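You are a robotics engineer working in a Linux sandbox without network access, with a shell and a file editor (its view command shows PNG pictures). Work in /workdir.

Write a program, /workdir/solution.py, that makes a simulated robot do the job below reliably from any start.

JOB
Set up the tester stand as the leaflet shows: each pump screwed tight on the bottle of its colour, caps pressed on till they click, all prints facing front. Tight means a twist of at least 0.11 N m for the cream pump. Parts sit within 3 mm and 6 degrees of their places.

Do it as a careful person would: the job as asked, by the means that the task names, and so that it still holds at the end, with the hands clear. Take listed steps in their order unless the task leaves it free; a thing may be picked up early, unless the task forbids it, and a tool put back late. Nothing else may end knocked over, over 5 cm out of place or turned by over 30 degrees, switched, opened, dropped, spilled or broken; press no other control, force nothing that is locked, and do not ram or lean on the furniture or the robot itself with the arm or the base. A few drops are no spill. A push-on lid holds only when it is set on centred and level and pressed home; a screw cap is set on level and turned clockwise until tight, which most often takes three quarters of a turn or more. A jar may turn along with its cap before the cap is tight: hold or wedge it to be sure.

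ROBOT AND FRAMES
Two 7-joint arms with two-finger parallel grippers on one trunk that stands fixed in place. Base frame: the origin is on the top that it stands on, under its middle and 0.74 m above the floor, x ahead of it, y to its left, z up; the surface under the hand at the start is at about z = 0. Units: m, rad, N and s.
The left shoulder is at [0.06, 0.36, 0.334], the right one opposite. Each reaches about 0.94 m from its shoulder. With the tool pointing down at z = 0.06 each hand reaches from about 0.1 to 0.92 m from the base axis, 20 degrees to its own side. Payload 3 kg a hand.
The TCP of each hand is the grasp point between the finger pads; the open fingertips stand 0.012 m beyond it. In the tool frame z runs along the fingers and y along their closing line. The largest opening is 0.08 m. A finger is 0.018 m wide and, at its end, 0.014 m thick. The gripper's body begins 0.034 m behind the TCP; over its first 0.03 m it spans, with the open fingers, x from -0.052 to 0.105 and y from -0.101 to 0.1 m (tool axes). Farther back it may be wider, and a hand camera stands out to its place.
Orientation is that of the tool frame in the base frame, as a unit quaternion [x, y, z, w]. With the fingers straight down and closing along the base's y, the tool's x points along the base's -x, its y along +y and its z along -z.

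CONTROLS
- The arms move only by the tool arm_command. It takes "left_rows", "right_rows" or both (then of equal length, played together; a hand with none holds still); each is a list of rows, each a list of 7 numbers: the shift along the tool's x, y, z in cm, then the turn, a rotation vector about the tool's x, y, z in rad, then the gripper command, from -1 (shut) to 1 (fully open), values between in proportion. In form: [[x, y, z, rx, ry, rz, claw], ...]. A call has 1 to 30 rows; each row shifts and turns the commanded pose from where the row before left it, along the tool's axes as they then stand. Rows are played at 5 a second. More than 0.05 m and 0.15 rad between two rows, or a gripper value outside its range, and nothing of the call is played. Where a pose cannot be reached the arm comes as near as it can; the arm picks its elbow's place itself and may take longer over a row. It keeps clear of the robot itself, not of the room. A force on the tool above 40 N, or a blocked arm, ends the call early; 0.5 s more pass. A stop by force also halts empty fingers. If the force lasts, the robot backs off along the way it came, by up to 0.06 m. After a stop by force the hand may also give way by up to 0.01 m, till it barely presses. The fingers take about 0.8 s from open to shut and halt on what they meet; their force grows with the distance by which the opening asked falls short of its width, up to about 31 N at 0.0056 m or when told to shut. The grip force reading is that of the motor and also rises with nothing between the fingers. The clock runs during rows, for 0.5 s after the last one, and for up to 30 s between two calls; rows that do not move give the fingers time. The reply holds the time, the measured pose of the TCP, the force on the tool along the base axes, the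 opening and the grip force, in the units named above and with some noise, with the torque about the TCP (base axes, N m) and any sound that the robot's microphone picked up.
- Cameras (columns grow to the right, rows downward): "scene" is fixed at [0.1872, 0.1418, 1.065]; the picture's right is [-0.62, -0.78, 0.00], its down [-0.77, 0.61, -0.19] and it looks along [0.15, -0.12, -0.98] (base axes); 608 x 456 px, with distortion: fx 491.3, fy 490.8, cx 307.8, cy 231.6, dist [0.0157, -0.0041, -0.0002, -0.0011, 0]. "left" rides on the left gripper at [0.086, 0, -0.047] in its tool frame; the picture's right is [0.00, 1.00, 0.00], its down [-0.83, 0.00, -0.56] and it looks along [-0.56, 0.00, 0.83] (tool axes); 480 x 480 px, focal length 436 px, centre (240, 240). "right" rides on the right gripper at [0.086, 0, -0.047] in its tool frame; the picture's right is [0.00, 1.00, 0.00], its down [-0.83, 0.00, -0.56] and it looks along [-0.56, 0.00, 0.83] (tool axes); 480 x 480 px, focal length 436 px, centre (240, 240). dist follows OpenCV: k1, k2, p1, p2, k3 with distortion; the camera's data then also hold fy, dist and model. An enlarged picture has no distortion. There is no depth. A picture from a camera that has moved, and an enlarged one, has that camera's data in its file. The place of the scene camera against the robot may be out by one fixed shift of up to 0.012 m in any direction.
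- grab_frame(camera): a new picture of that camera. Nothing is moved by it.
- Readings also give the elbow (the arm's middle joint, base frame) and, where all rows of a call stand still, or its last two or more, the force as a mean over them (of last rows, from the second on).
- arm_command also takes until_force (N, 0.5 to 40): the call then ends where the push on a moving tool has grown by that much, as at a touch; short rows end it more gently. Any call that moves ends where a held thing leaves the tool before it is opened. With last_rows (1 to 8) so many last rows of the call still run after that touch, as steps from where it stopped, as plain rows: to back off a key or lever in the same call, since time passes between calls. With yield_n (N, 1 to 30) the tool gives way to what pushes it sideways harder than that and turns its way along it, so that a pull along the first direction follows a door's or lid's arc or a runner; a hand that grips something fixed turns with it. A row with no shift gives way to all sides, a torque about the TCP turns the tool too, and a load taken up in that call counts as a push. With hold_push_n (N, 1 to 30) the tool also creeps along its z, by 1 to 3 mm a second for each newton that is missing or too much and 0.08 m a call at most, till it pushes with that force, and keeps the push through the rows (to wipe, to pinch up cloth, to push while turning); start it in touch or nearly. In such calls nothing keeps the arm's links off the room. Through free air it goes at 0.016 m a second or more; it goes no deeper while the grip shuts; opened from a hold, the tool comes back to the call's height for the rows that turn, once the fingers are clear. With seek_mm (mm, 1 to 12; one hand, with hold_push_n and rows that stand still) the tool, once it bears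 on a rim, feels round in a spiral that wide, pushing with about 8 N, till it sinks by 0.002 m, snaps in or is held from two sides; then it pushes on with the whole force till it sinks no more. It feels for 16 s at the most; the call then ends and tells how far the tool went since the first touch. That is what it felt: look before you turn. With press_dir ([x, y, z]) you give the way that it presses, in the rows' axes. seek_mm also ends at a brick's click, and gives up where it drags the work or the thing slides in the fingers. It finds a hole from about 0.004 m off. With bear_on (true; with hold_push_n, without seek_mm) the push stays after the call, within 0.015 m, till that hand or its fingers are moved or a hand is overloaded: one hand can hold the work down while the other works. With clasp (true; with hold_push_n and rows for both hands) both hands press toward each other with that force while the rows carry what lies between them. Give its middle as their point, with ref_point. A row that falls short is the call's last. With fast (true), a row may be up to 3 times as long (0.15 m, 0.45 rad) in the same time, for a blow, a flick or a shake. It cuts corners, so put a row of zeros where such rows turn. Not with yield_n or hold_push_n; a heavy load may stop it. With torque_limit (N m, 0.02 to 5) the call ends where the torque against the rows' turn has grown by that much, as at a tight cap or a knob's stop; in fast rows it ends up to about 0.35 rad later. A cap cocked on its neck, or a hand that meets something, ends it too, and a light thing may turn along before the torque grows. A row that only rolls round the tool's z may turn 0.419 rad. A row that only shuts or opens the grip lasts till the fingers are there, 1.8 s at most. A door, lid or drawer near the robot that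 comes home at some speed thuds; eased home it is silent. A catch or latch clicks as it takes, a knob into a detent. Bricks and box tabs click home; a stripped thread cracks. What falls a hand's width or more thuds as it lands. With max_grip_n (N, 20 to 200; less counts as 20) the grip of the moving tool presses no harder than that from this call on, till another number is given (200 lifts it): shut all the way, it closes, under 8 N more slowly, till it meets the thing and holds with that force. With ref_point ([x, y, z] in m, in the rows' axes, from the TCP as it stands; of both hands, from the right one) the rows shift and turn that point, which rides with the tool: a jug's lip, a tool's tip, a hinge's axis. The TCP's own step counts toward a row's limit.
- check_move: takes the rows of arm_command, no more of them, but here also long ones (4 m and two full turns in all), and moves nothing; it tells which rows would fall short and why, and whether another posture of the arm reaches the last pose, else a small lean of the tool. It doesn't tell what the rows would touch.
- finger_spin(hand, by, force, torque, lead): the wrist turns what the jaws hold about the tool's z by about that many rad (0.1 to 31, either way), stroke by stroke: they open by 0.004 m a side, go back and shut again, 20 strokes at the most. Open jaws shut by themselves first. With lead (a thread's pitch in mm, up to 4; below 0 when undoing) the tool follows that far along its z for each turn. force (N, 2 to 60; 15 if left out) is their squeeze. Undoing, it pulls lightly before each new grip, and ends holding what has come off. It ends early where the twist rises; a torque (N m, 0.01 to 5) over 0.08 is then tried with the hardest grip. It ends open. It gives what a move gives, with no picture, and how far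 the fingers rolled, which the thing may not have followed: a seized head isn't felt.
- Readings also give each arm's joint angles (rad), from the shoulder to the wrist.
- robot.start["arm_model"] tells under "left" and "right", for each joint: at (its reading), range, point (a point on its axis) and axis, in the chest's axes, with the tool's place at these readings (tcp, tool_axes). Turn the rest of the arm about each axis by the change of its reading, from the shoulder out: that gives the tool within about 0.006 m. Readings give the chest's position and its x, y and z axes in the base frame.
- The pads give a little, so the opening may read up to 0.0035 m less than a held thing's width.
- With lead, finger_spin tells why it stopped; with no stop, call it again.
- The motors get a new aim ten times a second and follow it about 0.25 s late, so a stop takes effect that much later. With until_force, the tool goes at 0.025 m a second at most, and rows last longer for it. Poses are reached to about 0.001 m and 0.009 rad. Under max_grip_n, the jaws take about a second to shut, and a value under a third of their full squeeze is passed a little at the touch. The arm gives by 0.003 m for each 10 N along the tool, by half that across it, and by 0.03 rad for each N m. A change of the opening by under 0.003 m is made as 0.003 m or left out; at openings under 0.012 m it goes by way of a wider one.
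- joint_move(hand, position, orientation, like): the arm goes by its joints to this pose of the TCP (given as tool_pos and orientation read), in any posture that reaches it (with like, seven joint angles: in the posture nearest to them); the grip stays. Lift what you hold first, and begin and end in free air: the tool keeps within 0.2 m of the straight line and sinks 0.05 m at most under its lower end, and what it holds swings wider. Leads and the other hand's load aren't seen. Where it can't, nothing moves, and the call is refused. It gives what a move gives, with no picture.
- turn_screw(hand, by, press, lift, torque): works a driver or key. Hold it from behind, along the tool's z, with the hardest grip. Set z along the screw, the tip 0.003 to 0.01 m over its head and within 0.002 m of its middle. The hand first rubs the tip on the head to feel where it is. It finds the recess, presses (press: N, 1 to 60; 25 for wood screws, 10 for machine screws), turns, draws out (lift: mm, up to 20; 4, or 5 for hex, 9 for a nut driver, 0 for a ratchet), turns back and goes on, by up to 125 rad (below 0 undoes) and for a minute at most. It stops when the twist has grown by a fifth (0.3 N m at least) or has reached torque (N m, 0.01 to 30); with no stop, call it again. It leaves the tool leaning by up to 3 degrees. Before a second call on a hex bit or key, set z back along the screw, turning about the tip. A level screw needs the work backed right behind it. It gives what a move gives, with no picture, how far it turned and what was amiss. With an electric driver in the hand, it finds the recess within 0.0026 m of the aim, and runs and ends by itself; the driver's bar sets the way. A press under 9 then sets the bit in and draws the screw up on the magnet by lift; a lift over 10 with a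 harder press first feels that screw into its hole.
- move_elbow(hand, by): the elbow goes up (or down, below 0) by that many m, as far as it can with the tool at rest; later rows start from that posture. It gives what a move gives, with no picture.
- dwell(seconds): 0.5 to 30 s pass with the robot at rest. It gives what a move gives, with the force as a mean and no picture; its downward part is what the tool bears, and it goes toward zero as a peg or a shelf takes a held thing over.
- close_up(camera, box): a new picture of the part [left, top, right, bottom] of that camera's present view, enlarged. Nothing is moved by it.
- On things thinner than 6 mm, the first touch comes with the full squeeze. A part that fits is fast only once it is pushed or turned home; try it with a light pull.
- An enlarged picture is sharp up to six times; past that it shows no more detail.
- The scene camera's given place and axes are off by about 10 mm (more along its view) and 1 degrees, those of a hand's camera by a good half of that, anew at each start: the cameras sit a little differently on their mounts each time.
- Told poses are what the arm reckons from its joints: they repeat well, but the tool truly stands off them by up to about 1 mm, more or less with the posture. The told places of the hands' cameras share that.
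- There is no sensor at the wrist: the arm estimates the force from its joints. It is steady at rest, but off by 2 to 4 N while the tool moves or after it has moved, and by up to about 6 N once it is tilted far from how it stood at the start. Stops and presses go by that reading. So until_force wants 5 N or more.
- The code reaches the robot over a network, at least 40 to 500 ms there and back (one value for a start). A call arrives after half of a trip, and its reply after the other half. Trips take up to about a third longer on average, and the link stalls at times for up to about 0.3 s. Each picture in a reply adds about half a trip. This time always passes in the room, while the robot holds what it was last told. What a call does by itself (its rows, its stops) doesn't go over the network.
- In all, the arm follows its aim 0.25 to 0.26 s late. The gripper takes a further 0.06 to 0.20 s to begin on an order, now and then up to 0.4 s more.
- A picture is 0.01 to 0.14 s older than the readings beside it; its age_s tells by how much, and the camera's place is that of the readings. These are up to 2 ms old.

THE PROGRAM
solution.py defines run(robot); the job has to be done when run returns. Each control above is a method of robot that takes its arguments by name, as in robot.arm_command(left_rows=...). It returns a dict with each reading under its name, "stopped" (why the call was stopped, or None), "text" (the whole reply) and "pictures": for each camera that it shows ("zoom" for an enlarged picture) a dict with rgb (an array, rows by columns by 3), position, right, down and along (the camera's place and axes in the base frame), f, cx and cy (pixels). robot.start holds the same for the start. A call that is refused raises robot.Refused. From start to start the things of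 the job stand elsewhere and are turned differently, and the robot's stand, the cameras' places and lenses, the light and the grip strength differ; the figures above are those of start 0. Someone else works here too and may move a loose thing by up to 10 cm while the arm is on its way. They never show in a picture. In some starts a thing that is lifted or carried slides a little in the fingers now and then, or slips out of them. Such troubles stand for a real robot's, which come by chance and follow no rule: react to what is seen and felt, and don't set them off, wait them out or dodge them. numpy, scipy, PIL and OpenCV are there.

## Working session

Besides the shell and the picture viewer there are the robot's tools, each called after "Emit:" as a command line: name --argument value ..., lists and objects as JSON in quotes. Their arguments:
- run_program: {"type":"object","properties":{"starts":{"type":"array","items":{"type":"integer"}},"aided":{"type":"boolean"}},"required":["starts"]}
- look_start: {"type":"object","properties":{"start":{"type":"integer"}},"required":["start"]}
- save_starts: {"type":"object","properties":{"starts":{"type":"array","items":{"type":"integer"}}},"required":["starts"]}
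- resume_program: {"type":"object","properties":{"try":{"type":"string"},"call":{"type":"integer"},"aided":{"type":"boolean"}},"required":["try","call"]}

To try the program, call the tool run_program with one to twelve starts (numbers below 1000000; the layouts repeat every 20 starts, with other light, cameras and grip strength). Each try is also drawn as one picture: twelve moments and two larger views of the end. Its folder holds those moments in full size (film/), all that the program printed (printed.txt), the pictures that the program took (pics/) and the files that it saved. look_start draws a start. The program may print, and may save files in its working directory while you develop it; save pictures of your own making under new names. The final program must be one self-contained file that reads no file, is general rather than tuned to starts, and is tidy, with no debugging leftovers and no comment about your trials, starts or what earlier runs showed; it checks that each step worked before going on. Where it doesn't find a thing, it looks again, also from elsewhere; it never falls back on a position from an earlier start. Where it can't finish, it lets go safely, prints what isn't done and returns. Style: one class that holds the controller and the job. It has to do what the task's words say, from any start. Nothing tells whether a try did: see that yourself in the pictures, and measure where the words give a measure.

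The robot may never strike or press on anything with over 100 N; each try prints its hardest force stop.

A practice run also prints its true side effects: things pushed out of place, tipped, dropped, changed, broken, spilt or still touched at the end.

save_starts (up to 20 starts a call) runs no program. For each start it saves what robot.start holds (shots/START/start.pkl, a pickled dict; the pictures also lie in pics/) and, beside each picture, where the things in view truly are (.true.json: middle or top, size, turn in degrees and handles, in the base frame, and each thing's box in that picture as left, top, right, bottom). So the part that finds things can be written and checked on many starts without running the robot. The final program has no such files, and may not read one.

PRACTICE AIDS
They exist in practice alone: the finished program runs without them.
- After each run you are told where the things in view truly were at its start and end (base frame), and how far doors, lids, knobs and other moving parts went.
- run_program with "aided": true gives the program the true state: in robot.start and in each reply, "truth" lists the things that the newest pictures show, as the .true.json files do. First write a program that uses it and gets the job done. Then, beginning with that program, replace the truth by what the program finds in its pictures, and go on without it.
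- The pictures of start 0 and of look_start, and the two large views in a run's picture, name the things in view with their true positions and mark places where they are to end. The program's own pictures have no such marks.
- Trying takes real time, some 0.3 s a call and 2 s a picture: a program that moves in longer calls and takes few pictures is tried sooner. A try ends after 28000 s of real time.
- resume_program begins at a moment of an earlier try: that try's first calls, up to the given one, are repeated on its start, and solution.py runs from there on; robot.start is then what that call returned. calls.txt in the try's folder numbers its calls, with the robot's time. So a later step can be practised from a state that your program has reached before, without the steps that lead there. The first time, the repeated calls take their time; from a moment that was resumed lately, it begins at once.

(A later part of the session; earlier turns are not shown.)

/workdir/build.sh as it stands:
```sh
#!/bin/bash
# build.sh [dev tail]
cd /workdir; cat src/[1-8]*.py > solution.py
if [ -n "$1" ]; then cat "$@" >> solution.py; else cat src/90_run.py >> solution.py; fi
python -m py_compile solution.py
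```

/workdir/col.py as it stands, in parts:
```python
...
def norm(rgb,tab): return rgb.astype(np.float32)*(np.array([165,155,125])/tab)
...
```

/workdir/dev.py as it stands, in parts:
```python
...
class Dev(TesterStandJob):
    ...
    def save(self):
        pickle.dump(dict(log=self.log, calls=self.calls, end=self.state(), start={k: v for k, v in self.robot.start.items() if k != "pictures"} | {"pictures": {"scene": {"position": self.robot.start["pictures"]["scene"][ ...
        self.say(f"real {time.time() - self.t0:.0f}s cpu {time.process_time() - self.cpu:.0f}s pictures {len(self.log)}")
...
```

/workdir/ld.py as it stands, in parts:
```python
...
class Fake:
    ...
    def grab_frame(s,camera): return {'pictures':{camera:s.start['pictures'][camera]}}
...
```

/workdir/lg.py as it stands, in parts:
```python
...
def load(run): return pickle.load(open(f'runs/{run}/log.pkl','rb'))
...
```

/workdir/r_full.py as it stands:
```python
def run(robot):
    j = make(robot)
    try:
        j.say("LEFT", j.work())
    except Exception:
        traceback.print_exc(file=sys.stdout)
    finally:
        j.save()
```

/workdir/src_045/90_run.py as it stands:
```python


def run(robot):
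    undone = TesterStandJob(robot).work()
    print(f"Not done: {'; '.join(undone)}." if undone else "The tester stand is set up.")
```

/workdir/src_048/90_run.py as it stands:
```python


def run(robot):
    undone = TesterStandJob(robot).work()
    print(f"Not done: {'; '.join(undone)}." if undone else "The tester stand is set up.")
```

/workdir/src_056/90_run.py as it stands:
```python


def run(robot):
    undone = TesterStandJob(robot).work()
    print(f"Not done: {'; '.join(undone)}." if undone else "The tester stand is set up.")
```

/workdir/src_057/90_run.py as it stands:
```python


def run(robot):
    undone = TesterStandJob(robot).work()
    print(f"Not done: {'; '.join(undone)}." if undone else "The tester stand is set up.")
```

View /workdir/pics/a.png

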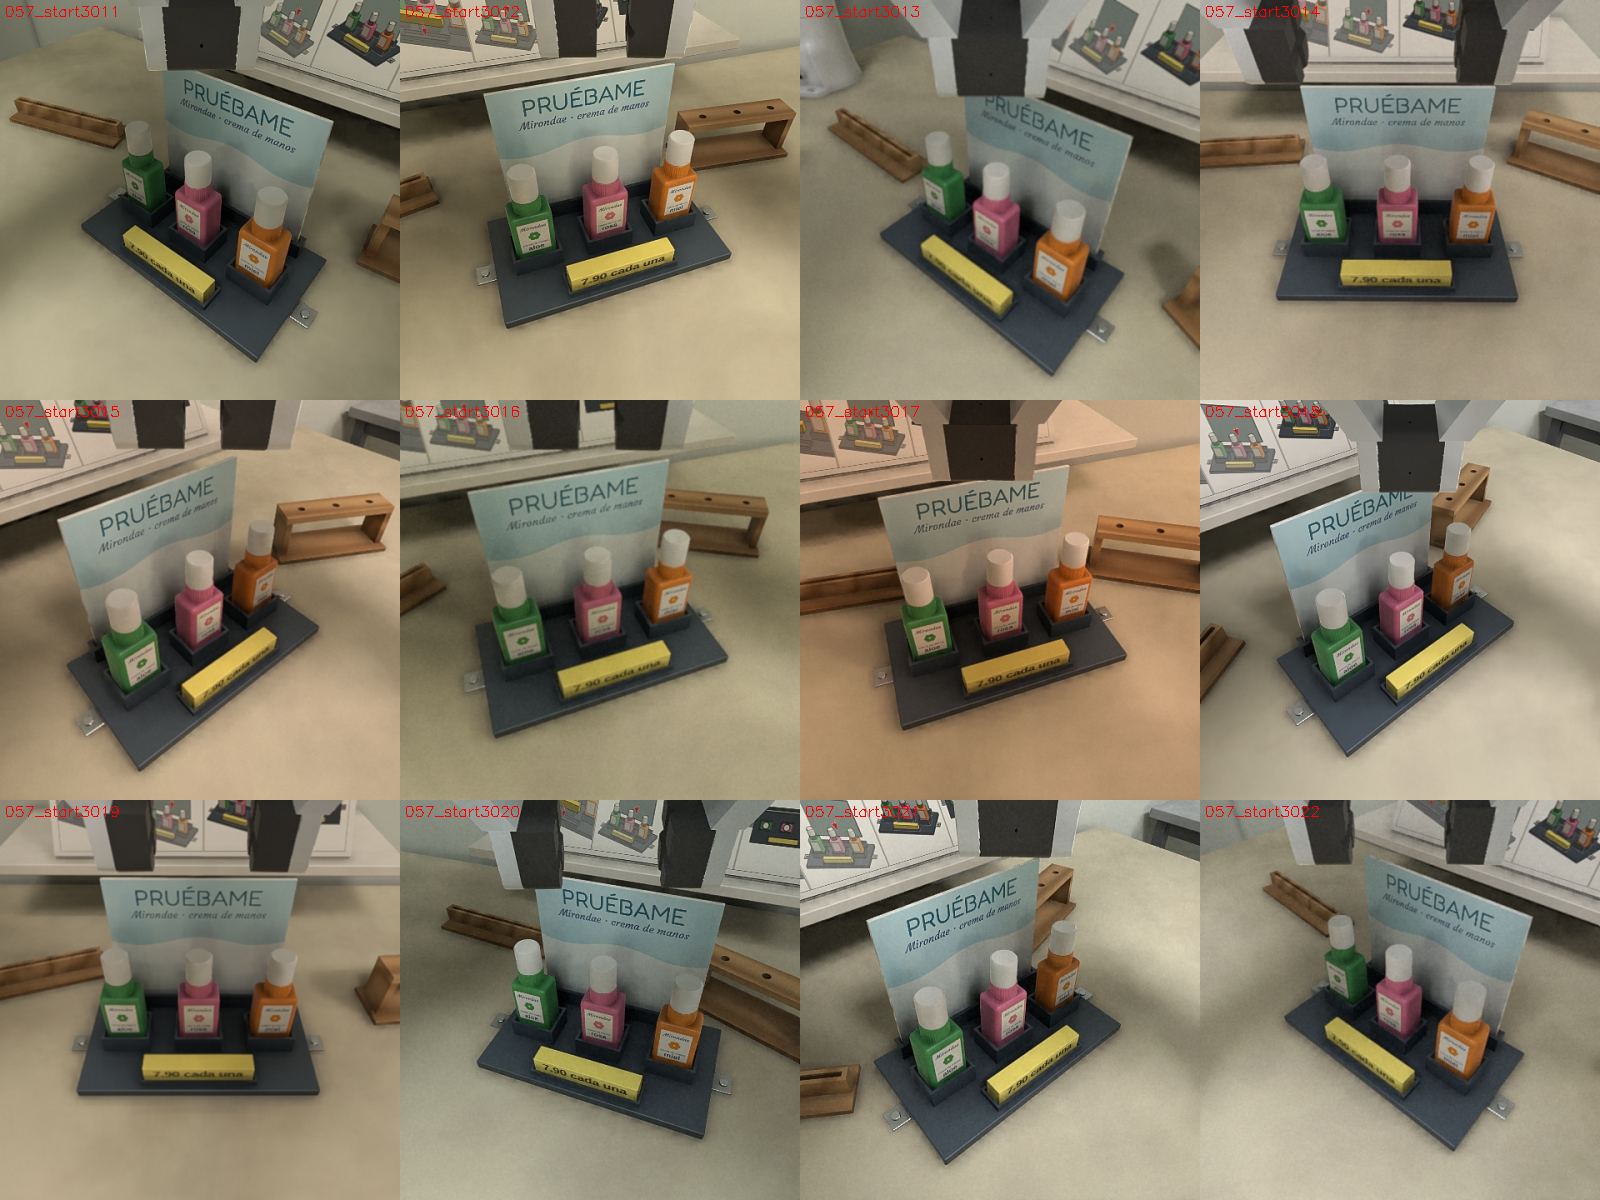

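```bash
cd /workdir && cat dev.py r_full.py | head -90
```

```text
import pickle, time, traceback, sys
np.set_printoptions(precision=4, suppress=True, linewidth=170)
TRUE_NAME = {"bottle": "hand cream bottle", "pump": "cream pump", "cap": "dust cap", "block": "price block",
             "card": "poster card", "rack": "pump rack", "rest": "card rest"}
TRUE_MID = {"bottle": .0475, "pump": -.01, "cap": .0145, "block": .013, "card": .09, "rack": .037, "rest": .016}
class Dev(TesterStandJob):
    def __init__(self, robot):
        super().__init__(robot); self.log = []; self.calls = []; self.n = 0; self.truth = []; self.t0 = time.time(); self.cpu = time.process_time()
    def say(self, *a):
        print(f"[{self.n} {self.readings['time']:.0f}s]", *a); self.note(*a)
    def note(self, *a):
        print(f"[{self.n} {self.readings['time']:.0f}s p{len(self.log)}]", *a, file=open("notes.txt", "a"))
    def back_out(self):
        self.note("SETBACK", sys.exc_info()[1]); super().back_out()
    def call(self, control, **k):
        try:
            return super().call(control, **k)
        except self.robot.Refused as e:
            self.calls.append(dict(n=self.n, control=control, hand=k.get("hand"), by="REFUSED", k=k, before=self.posture(self.arms[k.get("hand", "left")]), p=len(self.log), state=self.state(), reply={a: b for a, b in self.readings.items() if a not in ("pictures", "truth", "text", "arm_model")}))
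            self.note("REFUSED", control, str(e)[:200]); raise
    def heard_reply(self, control, k, reply):
        self.n += 1; self.reply = reply
        hand = k.get("hand") or next((h for h in HANDS if f"{h}_rows" in k), None)
        if hand and "time" in reply:
            by = "<".join(f.name for f in traceback.extract_stack()[::-1] if f.name not in ("heard_reply", "f", "call", "play"))[:45]
            self.calls.append(dict(n=self.n, control=control, hand=hand, by=by, k=k, before=self.posture(self.arms[hand]), p=len(self.log), reply={a: b for a, b in reply.items() if a not in ("pictures", "truth", "text")}))
            print(self.n, f"{reply['time']:.0f}s p{len(self.log)}", hand[0], control[:5], by, reply[f"{hand}_tool_pos"], "F", reply[f"{hand}_contact_force"], "w", reply[f"{hand}_gripper_width"], (reply["stopped"] or "")[:90], reply.get("heard") or "", file=open("moves.txt", "a"))
        if reply.get("stopped") and not ("until_force" in k and "as much as was asked" in reply["stopped"]):
            (self.note if control == "finger_spin" or "seek_mm" in k else self.say)("STOP", control, reply["stopped"][:130])
        if "seek_mm" in k: self.note("SEEK", reply["stopped"], {a: b for a, b in reply.items() if not a.startswith(("left", "right", "chest")) and a not in ("pictures", "truth", "text", "stopped")})
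        if reply.get("heard"): (self.note if reply["heard"] == "snap" else self.say)("heard", reply["heard"])
        if control == "grab_frame": self.truth = reply.get("truth") or []
    def snapshot(self, camera):
        v = super().snapshot(camera); pic = self.reply["pictures"][camera]
        self.log.append(dict(n=self.n, cam=camera, by=sys._getframe(1).f_code.co_name + "<" + sys._getframe(2).f_code.co_name,
            pic={**pic, "rgb": cv2.imencode(".png", np.asarray(pic["rgb"]))[1].tobytes()}, truth=self.truth,
            readings={k: x for k, x in self.readings.items() if k not in ("pictures", "text", "truth", "arm_model")}, state=self.state()))
        v.truth = self.truth
        return v
    def measure_load(self, arm, base):
        firm = arm.firm_grasp; th = arm.load
        seen = super().measure_load(arm, base); d = inverse(firm) @ arm.grasp
        self.note("   load", len(self.log) - 1, th.name, "SLID" if firm is not arm.firm_grasp else "", (d[:3, 3] / MM).round(1), (turn_of(d) / DEGREE).round(1), self.err(th), "base", ((seen - base.pose)[:2, 3] / MM).round(1))
        return seen
    def attempt(self, step):
        super().attempt(step); th = step.thing
        if th.stage >= step.stage: self.note("done", step.aim, self.active and self.active.hand, self.err(th), [t.name for t in self.missing()] or "")
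    def locate(self, thing, views):
        ok = super().locate(thing, views)
        if thing.last_seen is not None: self.note("   locate", thing.name, ok and (f"up {thing.pose[2, :3].round(2)} merit {self.merit(thing, views, thing.pose):.2f}", self.err(thing)))
        return ok
    def take(self, thing, arm, grasp, way):
        self.note("   take", thing.name, arm.hand, "up", thing.pose[2, :3].round(2), "grasp", (grasp[:3, 3] / MM).round(), grasp[:3, 2].round(2), f"cost {way.cost:.1f} top {way.top:.3f} votes", thing.votes.round(1))
        super().take(thing, arm, grasp, way)
    def set_down(self, arm, way):
        self.say("   set_down", arm.load.name, way.spot[:3, 3], way.spot[2, :3].round(2)); super().set_down(arm, way)
    def drag(self, thing, arm, posture, poses):
        self.say("   drag", thing.name, arm.hand, *((inverse(self.stand.pose) @ p)[:3, 3].round(3) for p in poses[1:3]), f"lean {np.arccos(-poses[1][2, 2]) / DEGREE:.0f}"); super().drag(thing, arm, posture, poses)
    def ease_off(self, arm, thing):
        n = len(self.log); super().ease_off(arm, thing)
        if len(self.log) > n + 1: self.say("   CLINGS", thing.name, [self.err(thing, e["truth"]) for e in self.log[n:]])
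    def state(self):
        return dict(mount=dict(self.mount), table=dict(self.table_colour),
                    things={k: (t.pose, t.stage, None if t.votes is None else t.votes.copy(), t.last_seen) for k, t in self.things.items()},
                    arms={h: (a.load and a.load.name, a.grasp, a.opening) for h, a in self.arms.items()})
    def err(self, thing, truth=None):
        c = [t for t in (self.truth if truth is None else truth) if t["name"] == TRUE_NAME.get(thing.kind)]
        if not c or thing.pose is None: return ""
        mid = (thing.pose @ shift(z=TRUE_MID[thing.kind]))[:3, 3]
        t = min(c, key=lambda t: length(mid - t["centre"]))
        dy = (yaw_of(thing.pose) / DEGREE - t["yaw"] + 180) % 360 - 180
        return f"err {np.round((mid - t['centre']) / MM, 1)}" + (f" yaw {dy:.1f}" if thing.kind in ("bottle", "block", "card", "rack", "rest") else "") + f" tilt {tilt_of(thing.pose) / DEGREE:.1f}/{t['tilt']}"
    def save(self):
        pickle.dump(dict(log=self.log, calls=self.calls, end=self.state(), start={k: v for k, v in self.robot.start.items() if k != "pictures"} | {"pictures": {"scene": {"position": self.robot.start["pictures"]["scene"]["position"]}}}), open("log.pkl", "wb"))
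        self.say(f"real {time.time() - self.t0:.0f}s cpu {time.process_time() - self.cpu:.0f}s pictures {len(self.log)}")
class Spy:
    def __init__(self, robot): self.r = robot; self.start = robot.start; self.Refused = robot.Refused; self.job = None
    def __getattr__(self, name):
        def f(**k):
            reply = getattr(self.r, name)(**k); self.job.heard_reply(name, k, reply); return reply
        return f
def make(robot, cls=Dev):
    spy = Spy(robot); spy.job = cls(spy); return spy.job
def run(robot):
    j = make(robot)
    try:
        j.say("LEFT", j.work())
    except Exception:
```

```bash
cd /workdir && sed -n 296,306p runs/057_start3015/calls.txt; cat > solution.py <<'E'
import numpy as np
def show(tag, r):
    print(tag, {k: v for k, v in r.items() if k in ("stopped", "fingers rolled", "heard", "time")},
          [(h, r.get(f"{h}_tool_pos"), r.get(f"{h}_torque"), r.get(f"{h}_gripper_width")) for h in ("left", "right")])
def pumps(robot, hand):
    r = robot.grab_frame(camera=hand)
    print([(t["name"][-4:], t["centre"], t["yaw"]) for t in r.get("truth", []) if t["name"][-4:] in ("pump", "ttle") and abs(t["centre"][1] + 0.2) < .1])
def run(robot):
    s = robot.start; show("start", s)
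    hand = min(("left", "right"), key=lambda h: np.linalg.norm(np.array(s[f"{h}_tool_pos"]) - [0.36, -0.2, 0.11]))
    pumps(robot, hand)
    r = robot.arm_command(**{f"{hand}_rows": [[0, 0, 0, 0, 0, 0, -1]] * 6}, max_grip_n=200); show("shut", r)
    for i in range(8):
        r = robot.arm_command(**{f"{hand}_rows": [[0, 0, 0, 0, 0, 0.02, -1]] + [[0, 0, 0, 0, 0, 0, -1]] * 2})
        print(i, r[f"{hand}_torque"], r["stopped"], r.get("heard"))
    pumps(robot, hand)
E
```

```text
296 621.5 s arm_command
297 623.5 s arm_command
298 624.5 s arm_command
299 625.5 s arm_command
300 626.5 s arm_command
301 642.4 s finger_spin
302 643.2 s arm_command
303 644.4 s arm_command
304 646.2 s arm_command
305 646.4 s grab_frame
306 648.2 s arm_command
```

Emit:
resume_program --try "057_start3015" --call 301 --aided true

```text
start 3015: the program ran to its end; ended at 654 s after 11 calls; force stops 0; side effects: ts pump1 is still touched; picture: runs/058_start3015/film.png
truly, at the start (base frame, m): hand cream bottle middle [0.288, 0.102, 0.048], turned -28.0 degrees; hand cream bottle middle [0.33, 0.042, 0.048], turned 5.0 degrees; poster card middle [0.491, 0.105, 0.098], turned -53.0 degrees; price block middle [0.256, -0.054, 0.013], turned -91.0 degrees; cream pump middle [0.368, -0.543, 0.064], turned -118.0 degrees; dust cap middle [0.277, -0.415, 0.015], turned -77.0 degrees; cream pump middle [0.42, -0.446, 0.064], turned -118.0 degrees; dust cap middle [0.284, -0.47, 0.015], turned -71.0 degrees; cream pump middle [0.394, -0.495, 0.064], turned -118.0 degrees; dust cap middle [0.27, -0.565, 0.015], turned -101.0 degrees; leaflet middle [0.68, -0.197, 0.273], turned -89.0 degrees; pump rack middle [0.394, -0.495, 0.037], turned -118.0 degrees; card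 rest middle [0.491, 0.105, 0.016], turned -53.0 degrees
truly, at the end (base frame, m): hand cream bottle middle [0.36, -0.115, 0.06], turned -88.0 degrees; hand cream bottle middle [0.36, -0.2, 0.06], turned -92.0 degrees; hand cream bottle middle [0.36, -0.284, 0.06], turned -90.0 degrees; poster card middle [0.491, 0.105, 0.098], turned -53.0 degrees; price block middle [0.256, -0.054, 0.013], turned -91.0 degrees; dust cap middle [0.277, -0.415, 0.015], turned -77.0 degrees; cream pump middle [0.36, -0.2, 0.084], turned 107.0 degrees; dust cap middle [0.284, -0.47, 0.015], turned -71.0 degrees; cream pump middle [0.394, -0.495, 0.064], turned -118.0 degrees; dust cap middle [0.27, -0.565, 0.015], turned -101.0 degrees; pump rack middle [0.394, -0.495, 0.037], turned -118.0 degrees; leaflet middle [0.68, -0.197, 0.273], turned -89.0 degrees; card rest middle [0.491, 0.105, 0.016], turned -53.0 degrees
start {'stopped': 'the twist at the wrist rose to the torque asked for', 'time': 641.6, 'fingers rolled': 1.518} [('left', [0.0489, 0.7447, 0.4137], [0.01, 0.04, 0.14], 0.042), ('right', [0.3605, -0.1992, 0.108], [-0.19, -0.05, 0.08], 0.0423)]
[('ttle', [0.36, -0.115, 0.06], -88.0), ('ttle', [0.36, -0.2, 0.06], -89.0), ('ttle', [0.36, -0.284, 0.06], -90.0), ('pump', [0.36, -0.115, 0.084], 143.0), ('pump', [0.36, -0.2, 0.084], 113.0)]
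shut {'stopped': None, 'time': 644.0} [('left', [0.0489, 0.7447, 0.4137], [0.0, 0.05, 0.15], 0.042), ('right', [0.3605, -0.1992, 0.108], [-0.18, -0.08, 0.07], 0.0273)]
0 [-0.07, -0.17, -0.03] None None
1 [-0.01, -0.01, 0.03] None None
2 [0.0, -0.06, 0.21] None None
3 [-0.05, 0.02, 0.21] None None
4 [-0.06, 0.02, 0.17] None None
5 [-0.11, 0.02, 0.11] None None
6 [0.03, 0.15, 0.05] None None
7 [-0.05, 0.12, 0.14] None None
[('ttle', [0.36, -0.115, 0.06], -88.0), ('ttle', [0.36, -0.2, 0.06], -92.0), ('ttle', [0.36, -0.284, 0.06], -90.0), ('pump', [0.36, -0.115, 0.084], 143.0), ('pump', [0.36, -0.2, 0.084], 107.0)]
```

```bash
cd /workdir && ./build.sh && cmp solution.py solution_057.py; cat > t120.py <<'E'
import pickle,glob,sys,numpy as np
for f in sorted(glob.glob(f'runs/{sys.argv[1]}_*/log.pkl')):
    L=pickle.load(open(f,'rb'))['log']
    out={}
    for i,e in enumerate(L):
        for c in ('green','pink','orange'):
            pose,stage=e['state']['things'][c+' pump'][:2]
            if pose is None or (stage<2): continue
            near=lambda n:[t for t in e['truth'] if t['name'].endswith(n) and np.linalg.norm(np.array(t['centre'][:2])-pose[:2,3])<.01]
            p,b=near('pump'),near('bottle')
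            if p and b:
                v=(int((p[0]['yaw']-b[0]['yaw'])%360),p[0]['centre'][2])
                o=out.setdefault(c,[])
                if not o or o[-1][1:3]!=v: o.append((e['by'].split('<')[0][:7],*v))
    print(f.split('/')[1],' | '.join(' '.join(f"{a}:{b}"+('' if z==.084 else f'({z})') for a,b,z in o) for o in out.values()))
E
python t120.py 056; python t120.py 049
```

```text
056_start2179 take:245 | take:223 take:222 | take:193 ease_of:194
056_start2180 take:190 | take:184 | take:157
056_start2181 take:344 | take:20 ease_of:21 take:20 | take:2
056_start2182 take:187 take:188 | take:184 ease_of:183 take:184 | take:180 ease_of:179
056_start2183 take:231 | take:204 | take:213 ease_of:214
056_start2184 take:263 ease_of:264 | take:188 ease_of:187 take:188 | take:204
056_start2185 take:238 | take:215 | take:207
056_start2186 take:207 | take:155 | take:182
056_start2187 take:188 take:189 | measure:175 | take:171
056_start2188 take:185 | take:169 | take:184 take:183
056_start2189 take:243 ease_of:242 take:243 | take:224 | take:242 ease_of:243
056_start2190 take:330 take:331 | take:240 | take:278
049_start2162 take:192 | take:185 take:186 | take:178
049_start2168 take:192 | measure:165 ease_of:164 | take:55 take:54
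049_start2169 take:272 | take:231 ease_of:232 | take:207 ease_of:208
049_start2170 take:352 take:353 let_go:352 | take:247 | take:264
049_start2171 take:226 | take:241 | take:213
049_start2172 take:242 | take:193 take:194 | take:196 take:195
049_start2173 take:190 | take:176 | take:182 take:183
049_start2174 take:212 take:213 | take:305 | take:285
049_start2175 take:225 | take:201 | take:177
049_start2176 take:174 ease_of:175 | take:300 | take:280
049_start2177 take:251 ease_of:252 | take:179 | take:163 ease_of:162
049_start2178 take:330 ease_of:329 | take:238 ease_of:239(0.086) ease_of:239(0.085) let_go:239 | take:20
```

```bash
cd /workdir && cat > solution.py <<'E'
import numpy as np
def run(robot):
    s = robot.start; print(s["time"], s["right_tool_pos"], s["left_tool_pos"], s.get("stopped"))
    for cam in ("left", "right", "scene"):
        r = robot.grab_frame(camera=cam)
        print([t for t in r.get("truth", []) if t["name"][-4:] in ("pump", "ttle") and abs(t["centre"][1] + 0.2) < .02])
E
tail -3 runs/057_start3015/calls.txt
```

```text
625 1299.7 s joint_move
626 1302.8 s joint_move
627 1303.6 s joint_move
```

Emit:
resume_program --try "057_start3015" --call 306 --aided true

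```text
start 3015: the program ran to its end; ended at 648 s after 3 calls; force stops 0; side effects: none; picture: runs/059_start3015/film.png
truly, at the start (base frame, m): hand cream bottle middle [0.288, 0.102, 0.048], turned -28.0 degrees; hand cream bottle middle [0.33, 0.042, 0.048], turned 5.0 degrees; poster card middle [0.491, 0.105, 0.098], turned -53.0 degrees; price block middle [0.256, -0.054, 0.013], turned -91.0 degrees; cream pump middle [0.368, -0.543, 0.064], turned -118.0 degrees; dust cap middle [0.277, -0.415, 0.015], turned -77.0 degrees; cream pump middle [0.42, -0.446, 0.064], turned -118.0 degrees; dust cap middle [0.284, -0.47, 0.015], turned -71.0 degrees; cream pump middle [0.394, -0.495, 0.064], turned -118.0 degrees; dust cap middle [0.27, -0.565, 0.015], turned -101.0 degrees; leaflet middle [0.68, -0.197, 0.273], turned -89.0 degrees; pump rack middle [0.394, -0.495, 0.037], turned -118.0 degrees; card rest middle [0.491, 0.105, 0.016], turned -53.0 degrees
truly, at the end (base frame, m): hand cream bottle middle [0.36, -0.115, 0.06], turned -88.0 degrees; hand cream bottle middle [0.36, -0.2, 0.06], turned -89.0 degrees; hand cream bottle middle [0.36, -0.284, 0.06], turned -90.0 degrees; poster card middle [0.491, 0.105, 0.098], turned -53.0 degrees; price block middle [0.256, -0.054, 0.013], turned -91.0 degrees; cream pump middle [0.36, -0.115, 0.084], turned 143.0 degrees; dust cap middle [0.277, -0.415, 0.015], turned -77.0 degrees; cream pump middle [0.36, -0.2, 0.084], turned 113.0 degrees; dust cap middle [0.284, -0.47, 0.015], turned -71.0 degrees; cream pump middle [0.394, -0.495, 0.064], turned -118.0 degrees; dust cap middle [0.27, -0.565, 0.015], turned -101.0 degrees; leaflet middle [0.68, -0.197, 0.273], turned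 -89.0 degrees; pump rack middle [0.394, -0.495, 0.037], turned -118.0 degrees; card rest middle [0.491, 0.105, 0.016], turned -53.0 degrees
647.4 [0.3611, -0.1993, 0.1878] [0.0489, 0.7447, 0.4137] None
[{'name': 'hand cream bottle', 'centre': [0.36, -0.2, 0.06], 'size': [0.044, 0.032, 0.095], 'yaw': -89.0, 'tilt': 0, 'foot_top_z': [0.012, 0.107]}, {'name': 'cream pump', 'centre': [0.36, -0.2, 0.084], 'size': [0.028, 0.028, 0.1], 'yaw': 113.0, 'tilt': 0, 'foot_top_z': [0.034, 0.134]}]
[{'name': 'hand cream bottle', 'centre': [0.36, -0.2, 0.06], 'size': [0.044, 0.032, 0.095], 'yaw': -89.0, 'tilt': 0, 'foot_top_z': [0.012, 0.107]}, {'name': 'cream pump', 'centre': [0.36, -0.2, 0.084], 'size': [0.028, 0.028, 0.1], 'yaw': 113.0, 'tilt': 0, 'foot_top_z': [0.034, 0.134]}]
[{'name': 'hand cream bottle', 'centre': [0.36, -0.2, 0.06], 'size': [0.044, 0.032, 0.095], 'yaw': -89.0, 'tilt': 0, 'foot_top_z': [0.012, 0.107]}, {'name': 'cream pump', 'centre': [0.36, -0.2, 0.084], 'size': [0.028, 0.028, 0.1], 'yaw': 113.0, 'tilt': 0, 'foot_top_z': [0.034, 0.134]}]
```

Emit:
resume_program --try "057_start3015" --call 626 --aided true

```text
start 3015: the program ran to its end; ended at 1301 s after 3 calls; force stops 0; side effects: none; picture: runs/060_start3015/film.png
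truly, at the start (base frame, m): hand cream bottle middle [0.288, 0.102, 0.048], turned -28.0 degrees; hand cream bottle middle [0.33, 0.042, 0.048], turned 5.0 degrees; poster card middle [0.491, 0.105, 0.098], turned -53.0 degrees; price block middle [0.256, -0.054, 0.013], turned -91.0 degrees; cream pump middle [0.368, -0.543, 0.064], turned -118.0 degrees; dust cap middle [0.277, -0.415, 0.015], turned -77.0 degrees; cream pump middle [0.42, -0.446, 0.064], turned -118.0 degrees; dust cap middle [0.284, -0.47, 0.015], turned -71.0 degrees; cream pump middle [0.394, -0.495, 0.064], turned -118.0 degrees; dust cap middle [0.27, -0.565, 0.015], turned -101.0 degrees; leaflet middle [0.68, -0.197, 0.273], turned -89.0 degrees; pump rack middle [0.394, -0.495, 0.037], turned -118.0 degrees; card rest middle [0.491, 0.105, 0.016], turned -53.0 degrees
truly, at the end (base frame, m): hand cream bottle middle [0.36, -0.115, 0.06], turned -89.0 degrees; hand cream bottle middle [0.36, -0.2, 0.06], turned -89.0 degrees; hand cream bottle middle [0.36, -0.285, 0.06], turned -89.0 degrees; poster card middle [0.42, -0.199, 0.102], turned -90.0 degrees; price block middle [0.306, -0.199, 0.025], turned -90.0 degrees; cream pump middle [0.36, -0.115, 0.084], turned 143.0 degrees; dust cap middle [0.36, -0.115, 0.126], turned -41.0 degrees; cream pump middle [0.36, -0.2, 0.084], turned 113.0 degrees; dust cap middle [0.36, -0.285, 0.126], turned -19.0 degrees; cream pump middle [0.36, -0.285, 0.084], turned 118.0 degrees; dust cap middle [0.36, -0.2, 0.126], turned -32.0 degrees
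1300.7 [0.0484, -0.7448, 0.4134] [0.0482, 0.7439, 0.4134] None
[{'name': 'hand cream bottle', 'centre': [0.36, -0.2, 0.06], 'size': [0.044, 0.032, 0.095], 'yaw': -89.0, 'tilt': 0, 'foot_top_z': [0.012, 0.107]}, {'name': 'cream pump', 'centre': [0.36, -0.2, 0.084], 'size': [0.028, 0.028, 0.1], 'yaw': 113.0, 'tilt': 0, 'foot_top_z': [0.034, 0.134]}]
[{'name': 'hand cream bottle', 'centre': [0.36, -0.2, 0.06], 'size': [0.044, 0.032, 0.095], 'yaw': -89.0, 'tilt': 0, 'foot_top_z': [0.012, 0.107]}, {'name': 'cream pump', 'centre': [0.36, -0.2, 0.084], 'size': [0.028, 0.028, 0.1], 'yaw': 113.0, 'tilt': 0, 'foot_top_z': [0.034, 0.134]}]
[{'name': 'hand cream bottle', 'centre': [0.36, -0.2, 0.06], 'size': [0.044, 0.032, 0.095], 'yaw': -89.0, 'tilt': 0, 'foot_top_z': [0.012, 0.107]}, {'name': 'cream pump', 'centre': [0.36, -0.2, 0.084], 'size': [0.028, 0.028, 0.1], 'yaw': 113.0, 'tilt': 0, 'foot_top_z': [0.034, 0.134]}]
```

```bash
cd /workdir && cat > solution.py <<'E'
import numpy as np
def state(robot):
    r = robot.grab_frame(camera="right")
    T = {t["name"][-4:]: t for t in r.get("truth", []) if t["name"][-4:] in ("pump", "ttle") and abs(t["centre"][1] + 0.2) < .02}
    return (T["pump"]["yaw"] - T["ttle"]["yaw"]) % 360, T["ttle"]["yaw"], T["pump"]["centre"][2], T["pump"]["foot_top_z"]
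def twist(robot):
    v = [robot.dwell(seconds=1.0)["right_torque"][2] for _ in range(8)]
    return round(float(np.mean(v)), 3), round(float(np.std(v)), 3)
def turn(robot, a, n=1):
    return robot.arm_command(right_rows=[[0, 0, a * 0.3 / (2 * np.pi), 0, 0, a, -1]] * n)
def run(robot):
    print(state(robot), twist(robot))
    robot.arm_command(right_rows=[[0, 0, 0, 0, 0, 0, -1]] * 6, max_grip_n=200)
    print("shut", state(robot), twist(robot))
    total = 0
    while (s := state(robot))[0] > 240:
        turn(robot, 0.1, 2); total += 0.2
    for i in range(24):
        turn(robot, 0.04); total += 0.04
        print(round(np.degrees(total)), state(robot), twist(robot))
    robot.arm_command(right_rows=[[0, 0, 0, 0, 0, 0, 0.1]] * 6)
    print("open", state(robot), twist(robot))
E
python - <<'E'
import pickle,glob,collections
c=collections.Counter()
for f in sorted(glob.glob('/workdir/runs/0[2-5]*/log.pkl')):
    try: e=pickle.load(open(f,'rb'))['log'][-1]
    except Exception: continue
    if all(e['state']['things'][k+' pump'][1]==2 for k in('green','pink','orange')):
        for t in e['truth']:
            if t['name']=='cream pump':
                c[t['centre'][2]]+=1
                if t['centre'][2]!=.084: print(f,t)
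print(c)
E
```

```text
Counter({0.084: 303})
```

Emit:
resume_program --try "057_start3015" --call 300 --aided true

```text
start 3015: the program ran to its end; ended at 1007 s after 284 calls; force stops 0; side effects: none; picture: runs/061_start3015/film.png
truly, at the start (base frame, m): hand cream bottle middle [0.288, 0.102, 0.048], turned -28.0 degrees; hand cream bottle middle [0.33, 0.042, 0.048], turned 5.0 degrees; poster card middle [0.491, 0.105, 0.098], turned -53.0 degrees; price block middle [0.256, -0.054, 0.013], turned -91.0 degrees; cream pump middle [0.368, -0.543, 0.064], turned -118.0 degrees; dust cap middle [0.277, -0.415, 0.015], turned -77.0 degrees; cream pump middle [0.42, -0.446, 0.064], turned -118.0 degrees; dust cap middle [0.284, -0.47, 0.015], turned -71.0 degrees; cream pump middle [0.394, -0.495, 0.064], turned -118.0 degrees; dust cap middle [0.27, -0.565, 0.015], turned -101.0 degrees; leaflet middle [0.68, -0.197, 0.273], turned -89.0 degrees; pump rack middle [0.394, -0.495, 0.037], turned -118.0 degrees; card rest middle [0.491, 0.105, 0.016], turned -53.0 degrees
truly, at the end (base frame, m): hand cream bottle middle [0.36, -0.115, 0.06], turned -88.0 degrees; hand cream bottle middle [0.36, -0.2, 0.06], turned -92.0 degrees; hand cream bottle middle [0.36, -0.284, 0.06], turned -90.0 degrees; poster card middle [0.491, 0.105, 0.098], turned -53.0 degrees; price block middle [0.256, -0.054, 0.013], turned -91.0 degrees; dust cap middle [0.277, -0.415, 0.015], turned -77.0 degrees; cream pump middle [0.36, -0.2, 0.084], turned 107.0 degrees; dust cap middle [0.284, -0.47, 0.015], turned -71.0 degrees; cream pump middle [0.394, -0.495, 0.064], turned -118.0 degrees; dust cap middle [0.27, -0.565, 0.015], turned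 -101.0 degrees; pump rack middle [0.394, -0.495, 0.037], turned -118.0 degrees; leaflet middle [0.68, -0.197, 0.273], turned -89.0 degrees; card rest middle [0.491, 0.105, 0.016], turned -53.0 degrees
(308.0, -90.0, 0.085, [0.035, 0.135]) (0.034, 0.005)
shut (308.0, -90.0, 0.085, [0.035, 0.135]) (0.049, 0.006)
83 (226.0, -90.0, 0.085, [0.035, 0.135]) (-0.079, 0.003)
85 (225.0, -91.0, 0.085, [0.035, 0.135]) (-0.143, 0.007)
87 (222.0, -91.0, 0.085, [0.035, 0.135]) (-0.103, 0.007)
89 (220.0, -91.0, 0.085, [0.035, 0.135]) (-0.128, 0.004)
92 (219.0, -92.0, 0.085, [0.035, 0.135]) (0.075, 0.005)
94 (216.0, -92.0, 0.085, [0.035, 0.135]) (0.149, 0.003)
96 (214.0, -92.0, 0.085, [0.035, 0.135]) (0.198, 0.012)
99 (211.0, -91.0, 0.085, [0.035, 0.135]) (0.062, 0.004)
101 (209.0, -91.0, 0.085, [0.035, 0.135]) (0.107, 0.019)
103 (207.0, -92.0, 0.085, [0.035, 0.135]) (-0.109, 0.015)
105 (206.0, -92.0, 0.085, [0.035, 0.135]) (0.121, 0.018)
108 (203.0, -92.0, 0.085, [0.035, 0.135]) (-0.074, 0.009)
110 (201.0, -92.0, 0.085, [0.034, 0.135]) (0.015, 0.014)
112 (199.0, -92.0, 0.085, [0.034, 0.135]) (0.155, 0.023)
115 (199.0, -92.0, 0.085, [0.034, 0.135]) (0.38, 0.028)
117 (199.0, -92.0, 0.085, [0.034, 0.135]) (0.295, 0.028)
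119 (199.0, -92.0, 0.085, [0.035, 0.135]) (0.235, 0.016)
121 (199.0, -92.0, 0.085, [0.035, 0.135]) (0.086, 0.016)
124 (199.0, -92.0, 0.085, [0.034, 0.135]) (0.124, 0.017)
126 (199.0, -92.0, 0.085, [0.034, 0.135]) (0.037, 0.019)
128 (199.0, -92.0, 0.085, [0.035, 0.135]) (0.245, 0.025)
131 (199.0, -92.0, 0.085, [0.035, 0.135]) (0.487, 0.031)
133 (198.0, -91.0, 0.085, [0.035, 0.135]) (0.319, 0.045)
135 (199.0, -92.0, 0.085, [0.035, 0.135]) (0.213, 0.029)
open (199.0, -92.0, 0.084, [0.034, 0.134]) (-0.116, 0.005)
```

```bash
cd /workdir && cat > solution.py <<'E'
import numpy as np, pickle
from scipy.spatial.transform import Rotation as Ro
def state(robot):
    r = robot.grab_frame(camera="right")
    T = {t["name"][-4:]: t for t in r.get("truth", []) if t["name"][-4:] in ("pump", "ttle") and abs(t["centre"][1] + 0.2) < .02}
    return (T["pump"]["yaw"] - T["ttle"]["yaw"]) % 360, T["ttle"]["yaw"]
def turn(robot, a, n=1):
    return robot.arm_command(right_rows=[[0, 0, a * 0.3 / (2 * np.pi), 0, 0, a, -1]] * n)
def run(robot):
    r = robot.arm_command(right_rows=[[0, 0, 0, 0, 0, 0, -1]] * 6, max_grip_n=200)
    r = turn(robot, 0.1, 11); R0 = Ro.from_quat(r["right_orientation"]); total = 0; print(state(robot), r["right_grasp_force"])
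    for sign, bins in ((1, 17), (-1, 15)):
        for b in range(bins):
            T, lag = [], []
            for i in range(30):
                r = turn(robot, sign * 0.002); total += sign * 0.002
                T.append(r["right_torque"][2]); lag.append(total - (R0.inv() * Ro.from_quat(r["right_orientation"])).as_rotvec()[2])
            print(round(np.degrees(total)), state(robot), f"T {np.mean(T):.3f} +- {np.std(T) / 30 ** .5:.3f} lag {np.mean(lag) * 1000:.2f} +- {np.std(lag) * 1000:.2f}", r.get("heard") or "")
    robot.arm_command(right_rows=[[0, 0, 0, 0, 0, 0, 0.1]] * 6)
E
```

```text
(no output)
```

Emit:
resume_program --try "057_start3015" --call 300 --aided true

```text
start 3015: the program ran to its end; ended at 1416 s after 996 calls; force stops 0; side effects: none; picture: runs/062_start3015/film.png
truly, at the start (base frame, m): hand cream bottle middle [0.288, 0.102, 0.048], turned -28.0 degrees; hand cream bottle middle [0.33, 0.042, 0.048], turned 5.0 degrees; poster card middle [0.491, 0.105, 0.098], turned -53.0 degrees; price block middle [0.256, -0.054, 0.013], turned -91.0 degrees; cream pump middle [0.368, -0.543, 0.064], turned -118.0 degrees; dust cap middle [0.277, -0.415, 0.015], turned -77.0 degrees; cream pump middle [0.42, -0.446, 0.064], turned -118.0 degrees; dust cap middle [0.284, -0.47, 0.015], turned -71.0 degrees; cream pump middle [0.394, -0.495, 0.064], turned -118.0 degrees; dust cap middle [0.27, -0.565, 0.015], turned -101.0 degrees; leaflet middle [0.68, -0.197, 0.273], turned -89.0 degrees; pump rack middle [0.394, -0.495, 0.037], turned -118.0 degrees; card rest middle [0.491, 0.105, 0.016], turned -53.0 degrees
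truly, at the end (base frame, m): hand cream bottle middle [0.36, -0.115, 0.06], turned -88.0 degrees; hand cream bottle middle [0.36, -0.2, 0.06], turned -89.0 degrees; hand cream bottle middle [0.36, -0.284, 0.06], turned -90.0 degrees; poster card middle [0.491, 0.105, 0.098], turned -53.0 degrees; price block middle [0.256, -0.054, 0.013], turned -91.0 degrees; cream pump middle [0.36, -0.115, 0.084], turned 143.0 degrees; dust cap middle [0.277, -0.415, 0.015], turned -77.0 degrees; cream pump middle [0.36, -0.2, 0.085], turned 156.0 degrees; dust cap middle [0.284, -0.47, 0.015], turned -71.0 degrees; cream pump middle [0.394, -0.495, 0.064], turned -118.0 degrees; dust cap middle [0.27, -0.565, 0.015], turned -101.0 degrees; pump rack middle [0.394, -0.495, 0.037], turned -118.0 degrees; leaflet middle [0.68, -0.197, 0.273], turned -89.0 degrees; card rest middle [0.491, 0.105, 0.016], turned -53.0 degrees
(247.0, -92.0) 29.1
3 (243.0, -91.0) T -0.066 +- 0.010 lag 2.38 +- 2.48 
7 (240.0, -91.0) T 0.093 +- 0.025 lag 5.79 +- 2.99 
10 (237.0, -91.0) T 0.053 +- 0.018 lag 7.78 +- 2.55 
14 (233.0, -91.0) T 0.057 +- 0.009 lag 10.11 +- 2.63 
17 (229.0, -90.0) T 0.028 +- 0.009 lag 12.14 +- 2.54 
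21 (225.0, -90.0) T -0.081 +- 0.008 lag 14.54 +- 2.42 
24 (223.0, -91.0) T -0.003 +- 0.014 lag 17.99 +- 2.41 
28 (221.0, -92.0) T -0.090 +- 0.014 lag 21.29 +- 2.49 
31 (218.0, -92.0) T -0.062 +- 0.019 lag 23.29 +- 2.72 
34 (215.0, -92.0) T 0.056 +- 0.009 lag 26.75 +- 1.93 
38 (211.0, -92.0) T 0.010 +- 0.016 lag 29.65 +- 2.23 
41 (208.0, -92.0) T 0.095 +- 0.008 lag 34.71 +- 2.19 
45 (205.0, -92.0) T 0.156 +- 0.012 lag 37.69 +- 2.18 
48 (202.0, -92.0) T 0.116 +- 0.011 lag 40.15 +- 2.41 
52 (199.0, -92.0) T 0.069 +- 0.013 lag 42.41 +- 3.52 
55 (199.0, -92.0) T 0.241 +- 0.014 lag 46.88 +- 2.73 
58 (199.0, -92.0) T 0.122 +- 0.016 lag 50.50 +- 3.52 
55 (199.0, -89.0) T -0.169 +- 0.021 lag 38.42 +- 2.98 
52 (201.0, -88.0) T -0.284 +- 0.017 lag 30.46 +- 3.03 
48 (204.0, -88.0) T -0.283 +- 0.019 lag 26.88 +- 2.48 
45 (207.0, -88.0) T -0.192 +- 0.018 lag 23.80 +- 1.92 
41 (210.0, -88.0) T -0.276 +- 0.008 lag 22.90 +- 1.88 
38 (214.0, -88.0) T -0.220 +- 0.012 lag 21.38 +- 2.33 
34 (217.0, -88.0) T -0.124 +- 0.010 lag 20.11 +- 2.07 
31 (221.0, -88.0) T -0.080 +- 0.021 lag 18.56 +- 2.09 
28 (224.0, -88.0) T 0.102 +- 0.006 lag 17.13 +- 2.32 
24 (227.0, -88.0) T -0.046 +- 0.020 lag 15.34 +- 2.55 
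21 (231.0, -89.0) T -0.034 +- 0.017 lag 13.02 +- 2.45 
17 (235.0, -89.0) T -0.044 +- 0.010 lag 10.64 +- 2.73 
14 (237.0, -88.0) T -0.133 +- 0.009 lag 8.89 +- 2.78 
10 (240.0, -88.0) T -0.040 +- 0.007 lag 5.63 +- 2.68 
7 (245.0, -89.0) T -0.027 +- 0.005 lag 3.63 +- 2.74
```

```bash
cd /workdir && cat > solution.py <<'E'
import numpy as np, pickle
def state(robot):
    r = robot.grab_frame(camera="right")
    T = {t["name"][-4:]: t for t in r.get("truth", []) if t["name"][-4:] in ("pump", "ttle") and abs(t["centre"][1] + 0.2) < .02}
    return (T["pump"]["yaw"] - T["ttle"]["yaw"]) % 360, T["ttle"]["yaw"]
def turn(robot, a, n=1, g=-1, lead=0.3, **k):
    return robot.arm_command(right_rows=[[0, 0, a * lead / (2 * np.pi), 0, 0, a, g]] * n, **k)
def run(robot):
    turn(robot, 0, 6, max_grip_n=200); turn(robot, 0.1, 12); D = []
    for p in range(24):
        a0 = state(robot)[0]; n = int(round(np.radians(a0 - 201 + 3.5) / 0.04))
        T = [turn(robot, 0.04)["right_torque"][2] for i in range(n)]; a1 = state(robot)[0]
        D += [(1, a1 + np.degrees(0.04) * (n - 1 - i), t) for i, t in enumerate(T) if i > 1]
        n = int(round(np.radians(238 - a1 + 3.5) / 0.04))
        T = [turn(robot, -0.04)["right_torque"][2] for i in range(n)]; a2 = state(robot)[0]
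        D += [(-1, a2 - np.degrees(0.04) * (n - 1 - i), t) for i, t in enumerate(T) if i > 1]
    D = np.array(D); np.save("ramp.npy", D)
    for lo in range(199, 238, 3):
        m = [(D[:, 0] == s) & (D[:, 1] >= lo) & (D[:, 1] < lo + 3) for s in (1, -1)]
        print(lo + 1.5, *(f"{D[k, 2].mean():.3f}+-{D[k, 2].std() / max(1, k.sum()) ** .5:.3f}" if k.any() else "-" for k in m))
    for F in (20, 24, 200):
        turn(robot, 0, 5, g=0); turn(robot, 0, 8, max_grip_n=F); r = turn(robot, 0.04, 22 if F == 20 else 10, lead=0.3 * (F == 20))
        print("grip", F, r["right_grasp_force"], state(robot), r.get("heard"))
    T = [turn(robot, 0.04, lead=0)["right_torque"][2] for i in range(25)]; print("slip", np.mean(T), np.std(T) / 5, state(robot))
    turn(robot, 0, 5, g=0.1)
E
```

```text
(no output)
```

Emit:
resume_program --try "057_start3015" --call 300 --aided true

```text
start 3015: the program ran to its end; ended at 1384 s after 968 calls; force stops 0; side effects: none; picture: runs/063_start3015/film.png
truly, at the start (base frame, m): hand cream bottle middle [0.288, 0.102, 0.048], turned -28.0 degrees; hand cream bottle middle [0.33, 0.042, 0.048], turned 5.0 degrees; poster card middle [0.491, 0.105, 0.098], turned -53.0 degrees; price block middle [0.256, -0.054, 0.013], turned -91.0 degrees; cream pump middle [0.368, -0.543, 0.064], turned -118.0 degrees; dust cap middle [0.277, -0.415, 0.015], turned -77.0 degrees; cream pump middle [0.42, -0.446, 0.064], turned -118.0 degrees; dust cap middle [0.284, -0.47, 0.015], turned -71.0 degrees; cream pump middle [0.394, -0.495, 0.064], turned -118.0 degrees; dust cap middle [0.27, -0.565, 0.015], turned -101.0 degrees; leaflet middle [0.68, -0.197, 0.273], turned -89.0 degrees; pump rack middle [0.394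, -0.495, 0.037], turned -118.0 degrees; card rest middle [0.491, 0.105, 0.016], turned -53.0 degrees
truly, at the end (base frame, m): hand cream bottle middle [0.36, -0.115, 0.06], turned -88.0 degrees; hand cream bottle middle [0.36, -0.2, 0.06], turned -91.0 degrees; hand cream bottle middle [0.36, -0.284, 0.06], turned -90.0 degrees; poster card middle [0.491, 0.105, 0.098], turned -53.0 degrees; price block middle [0.256, -0.054, 0.013], turned -91.0 degrees; cream pump middle [0.36, -0.115, 0.084], turned 143.0 degrees; dust cap middle [0.277, -0.415, 0.015], turned -77.0 degrees; cream pump middle [0.36, -0.2, 0.084], turned 107.0 degrees; dust cap middle [0.284, -0.47, 0.015], turned -71.0 degrees; cream pump middle [0.394, -0.495, 0.064], turned -118.0 degrees; dust cap middle [0.27, -0.565, 0.015], turned -101.0 degrees; pump rack middle [0.394, -0.495, 0.037], turned -118.0 degrees; leaflet middle [0.68, -0.197, 0.273], turned -89.0 degrees; card rest middle [0.491, 0.105, 0.016], turned -53.0 degrees
200.5 0.139+-0.028 -0.170+-0.092
203.5 0.105+-0.015 -0.267+-0.021
206.5 0.063+-0.016 -0.238+-0.022
209.5 0.093+-0.020 -0.201+-0.015
212.5 0.051+-0.016 -0.191+-0.013
215.5 0.043+-0.017 -0.163+-0.016
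218.5 0.001+-0.013 -0.150+-0.013
221.5 0.006+-0.014 -0.101+-0.020
224.5 -0.037+-0.019 -0.095+-0.025
227.5 -0.048+-0.015 -0.081+-0.016
230.5 -0.043+-0.018 -0.093+-0.016
233.5 -0.026+-0.016 -0.095+-0.016
236.5 -0.077+-0.018 -0.064+-0.016
grip 20 16.7 (198.0, -91.0) None
grip 24 23.8 (199.0, -92.0) None
grip 200 29.0 (199.0, -92.0) None
slip 0.2676 0.023807763439684965 (199.0, -92.0)
```

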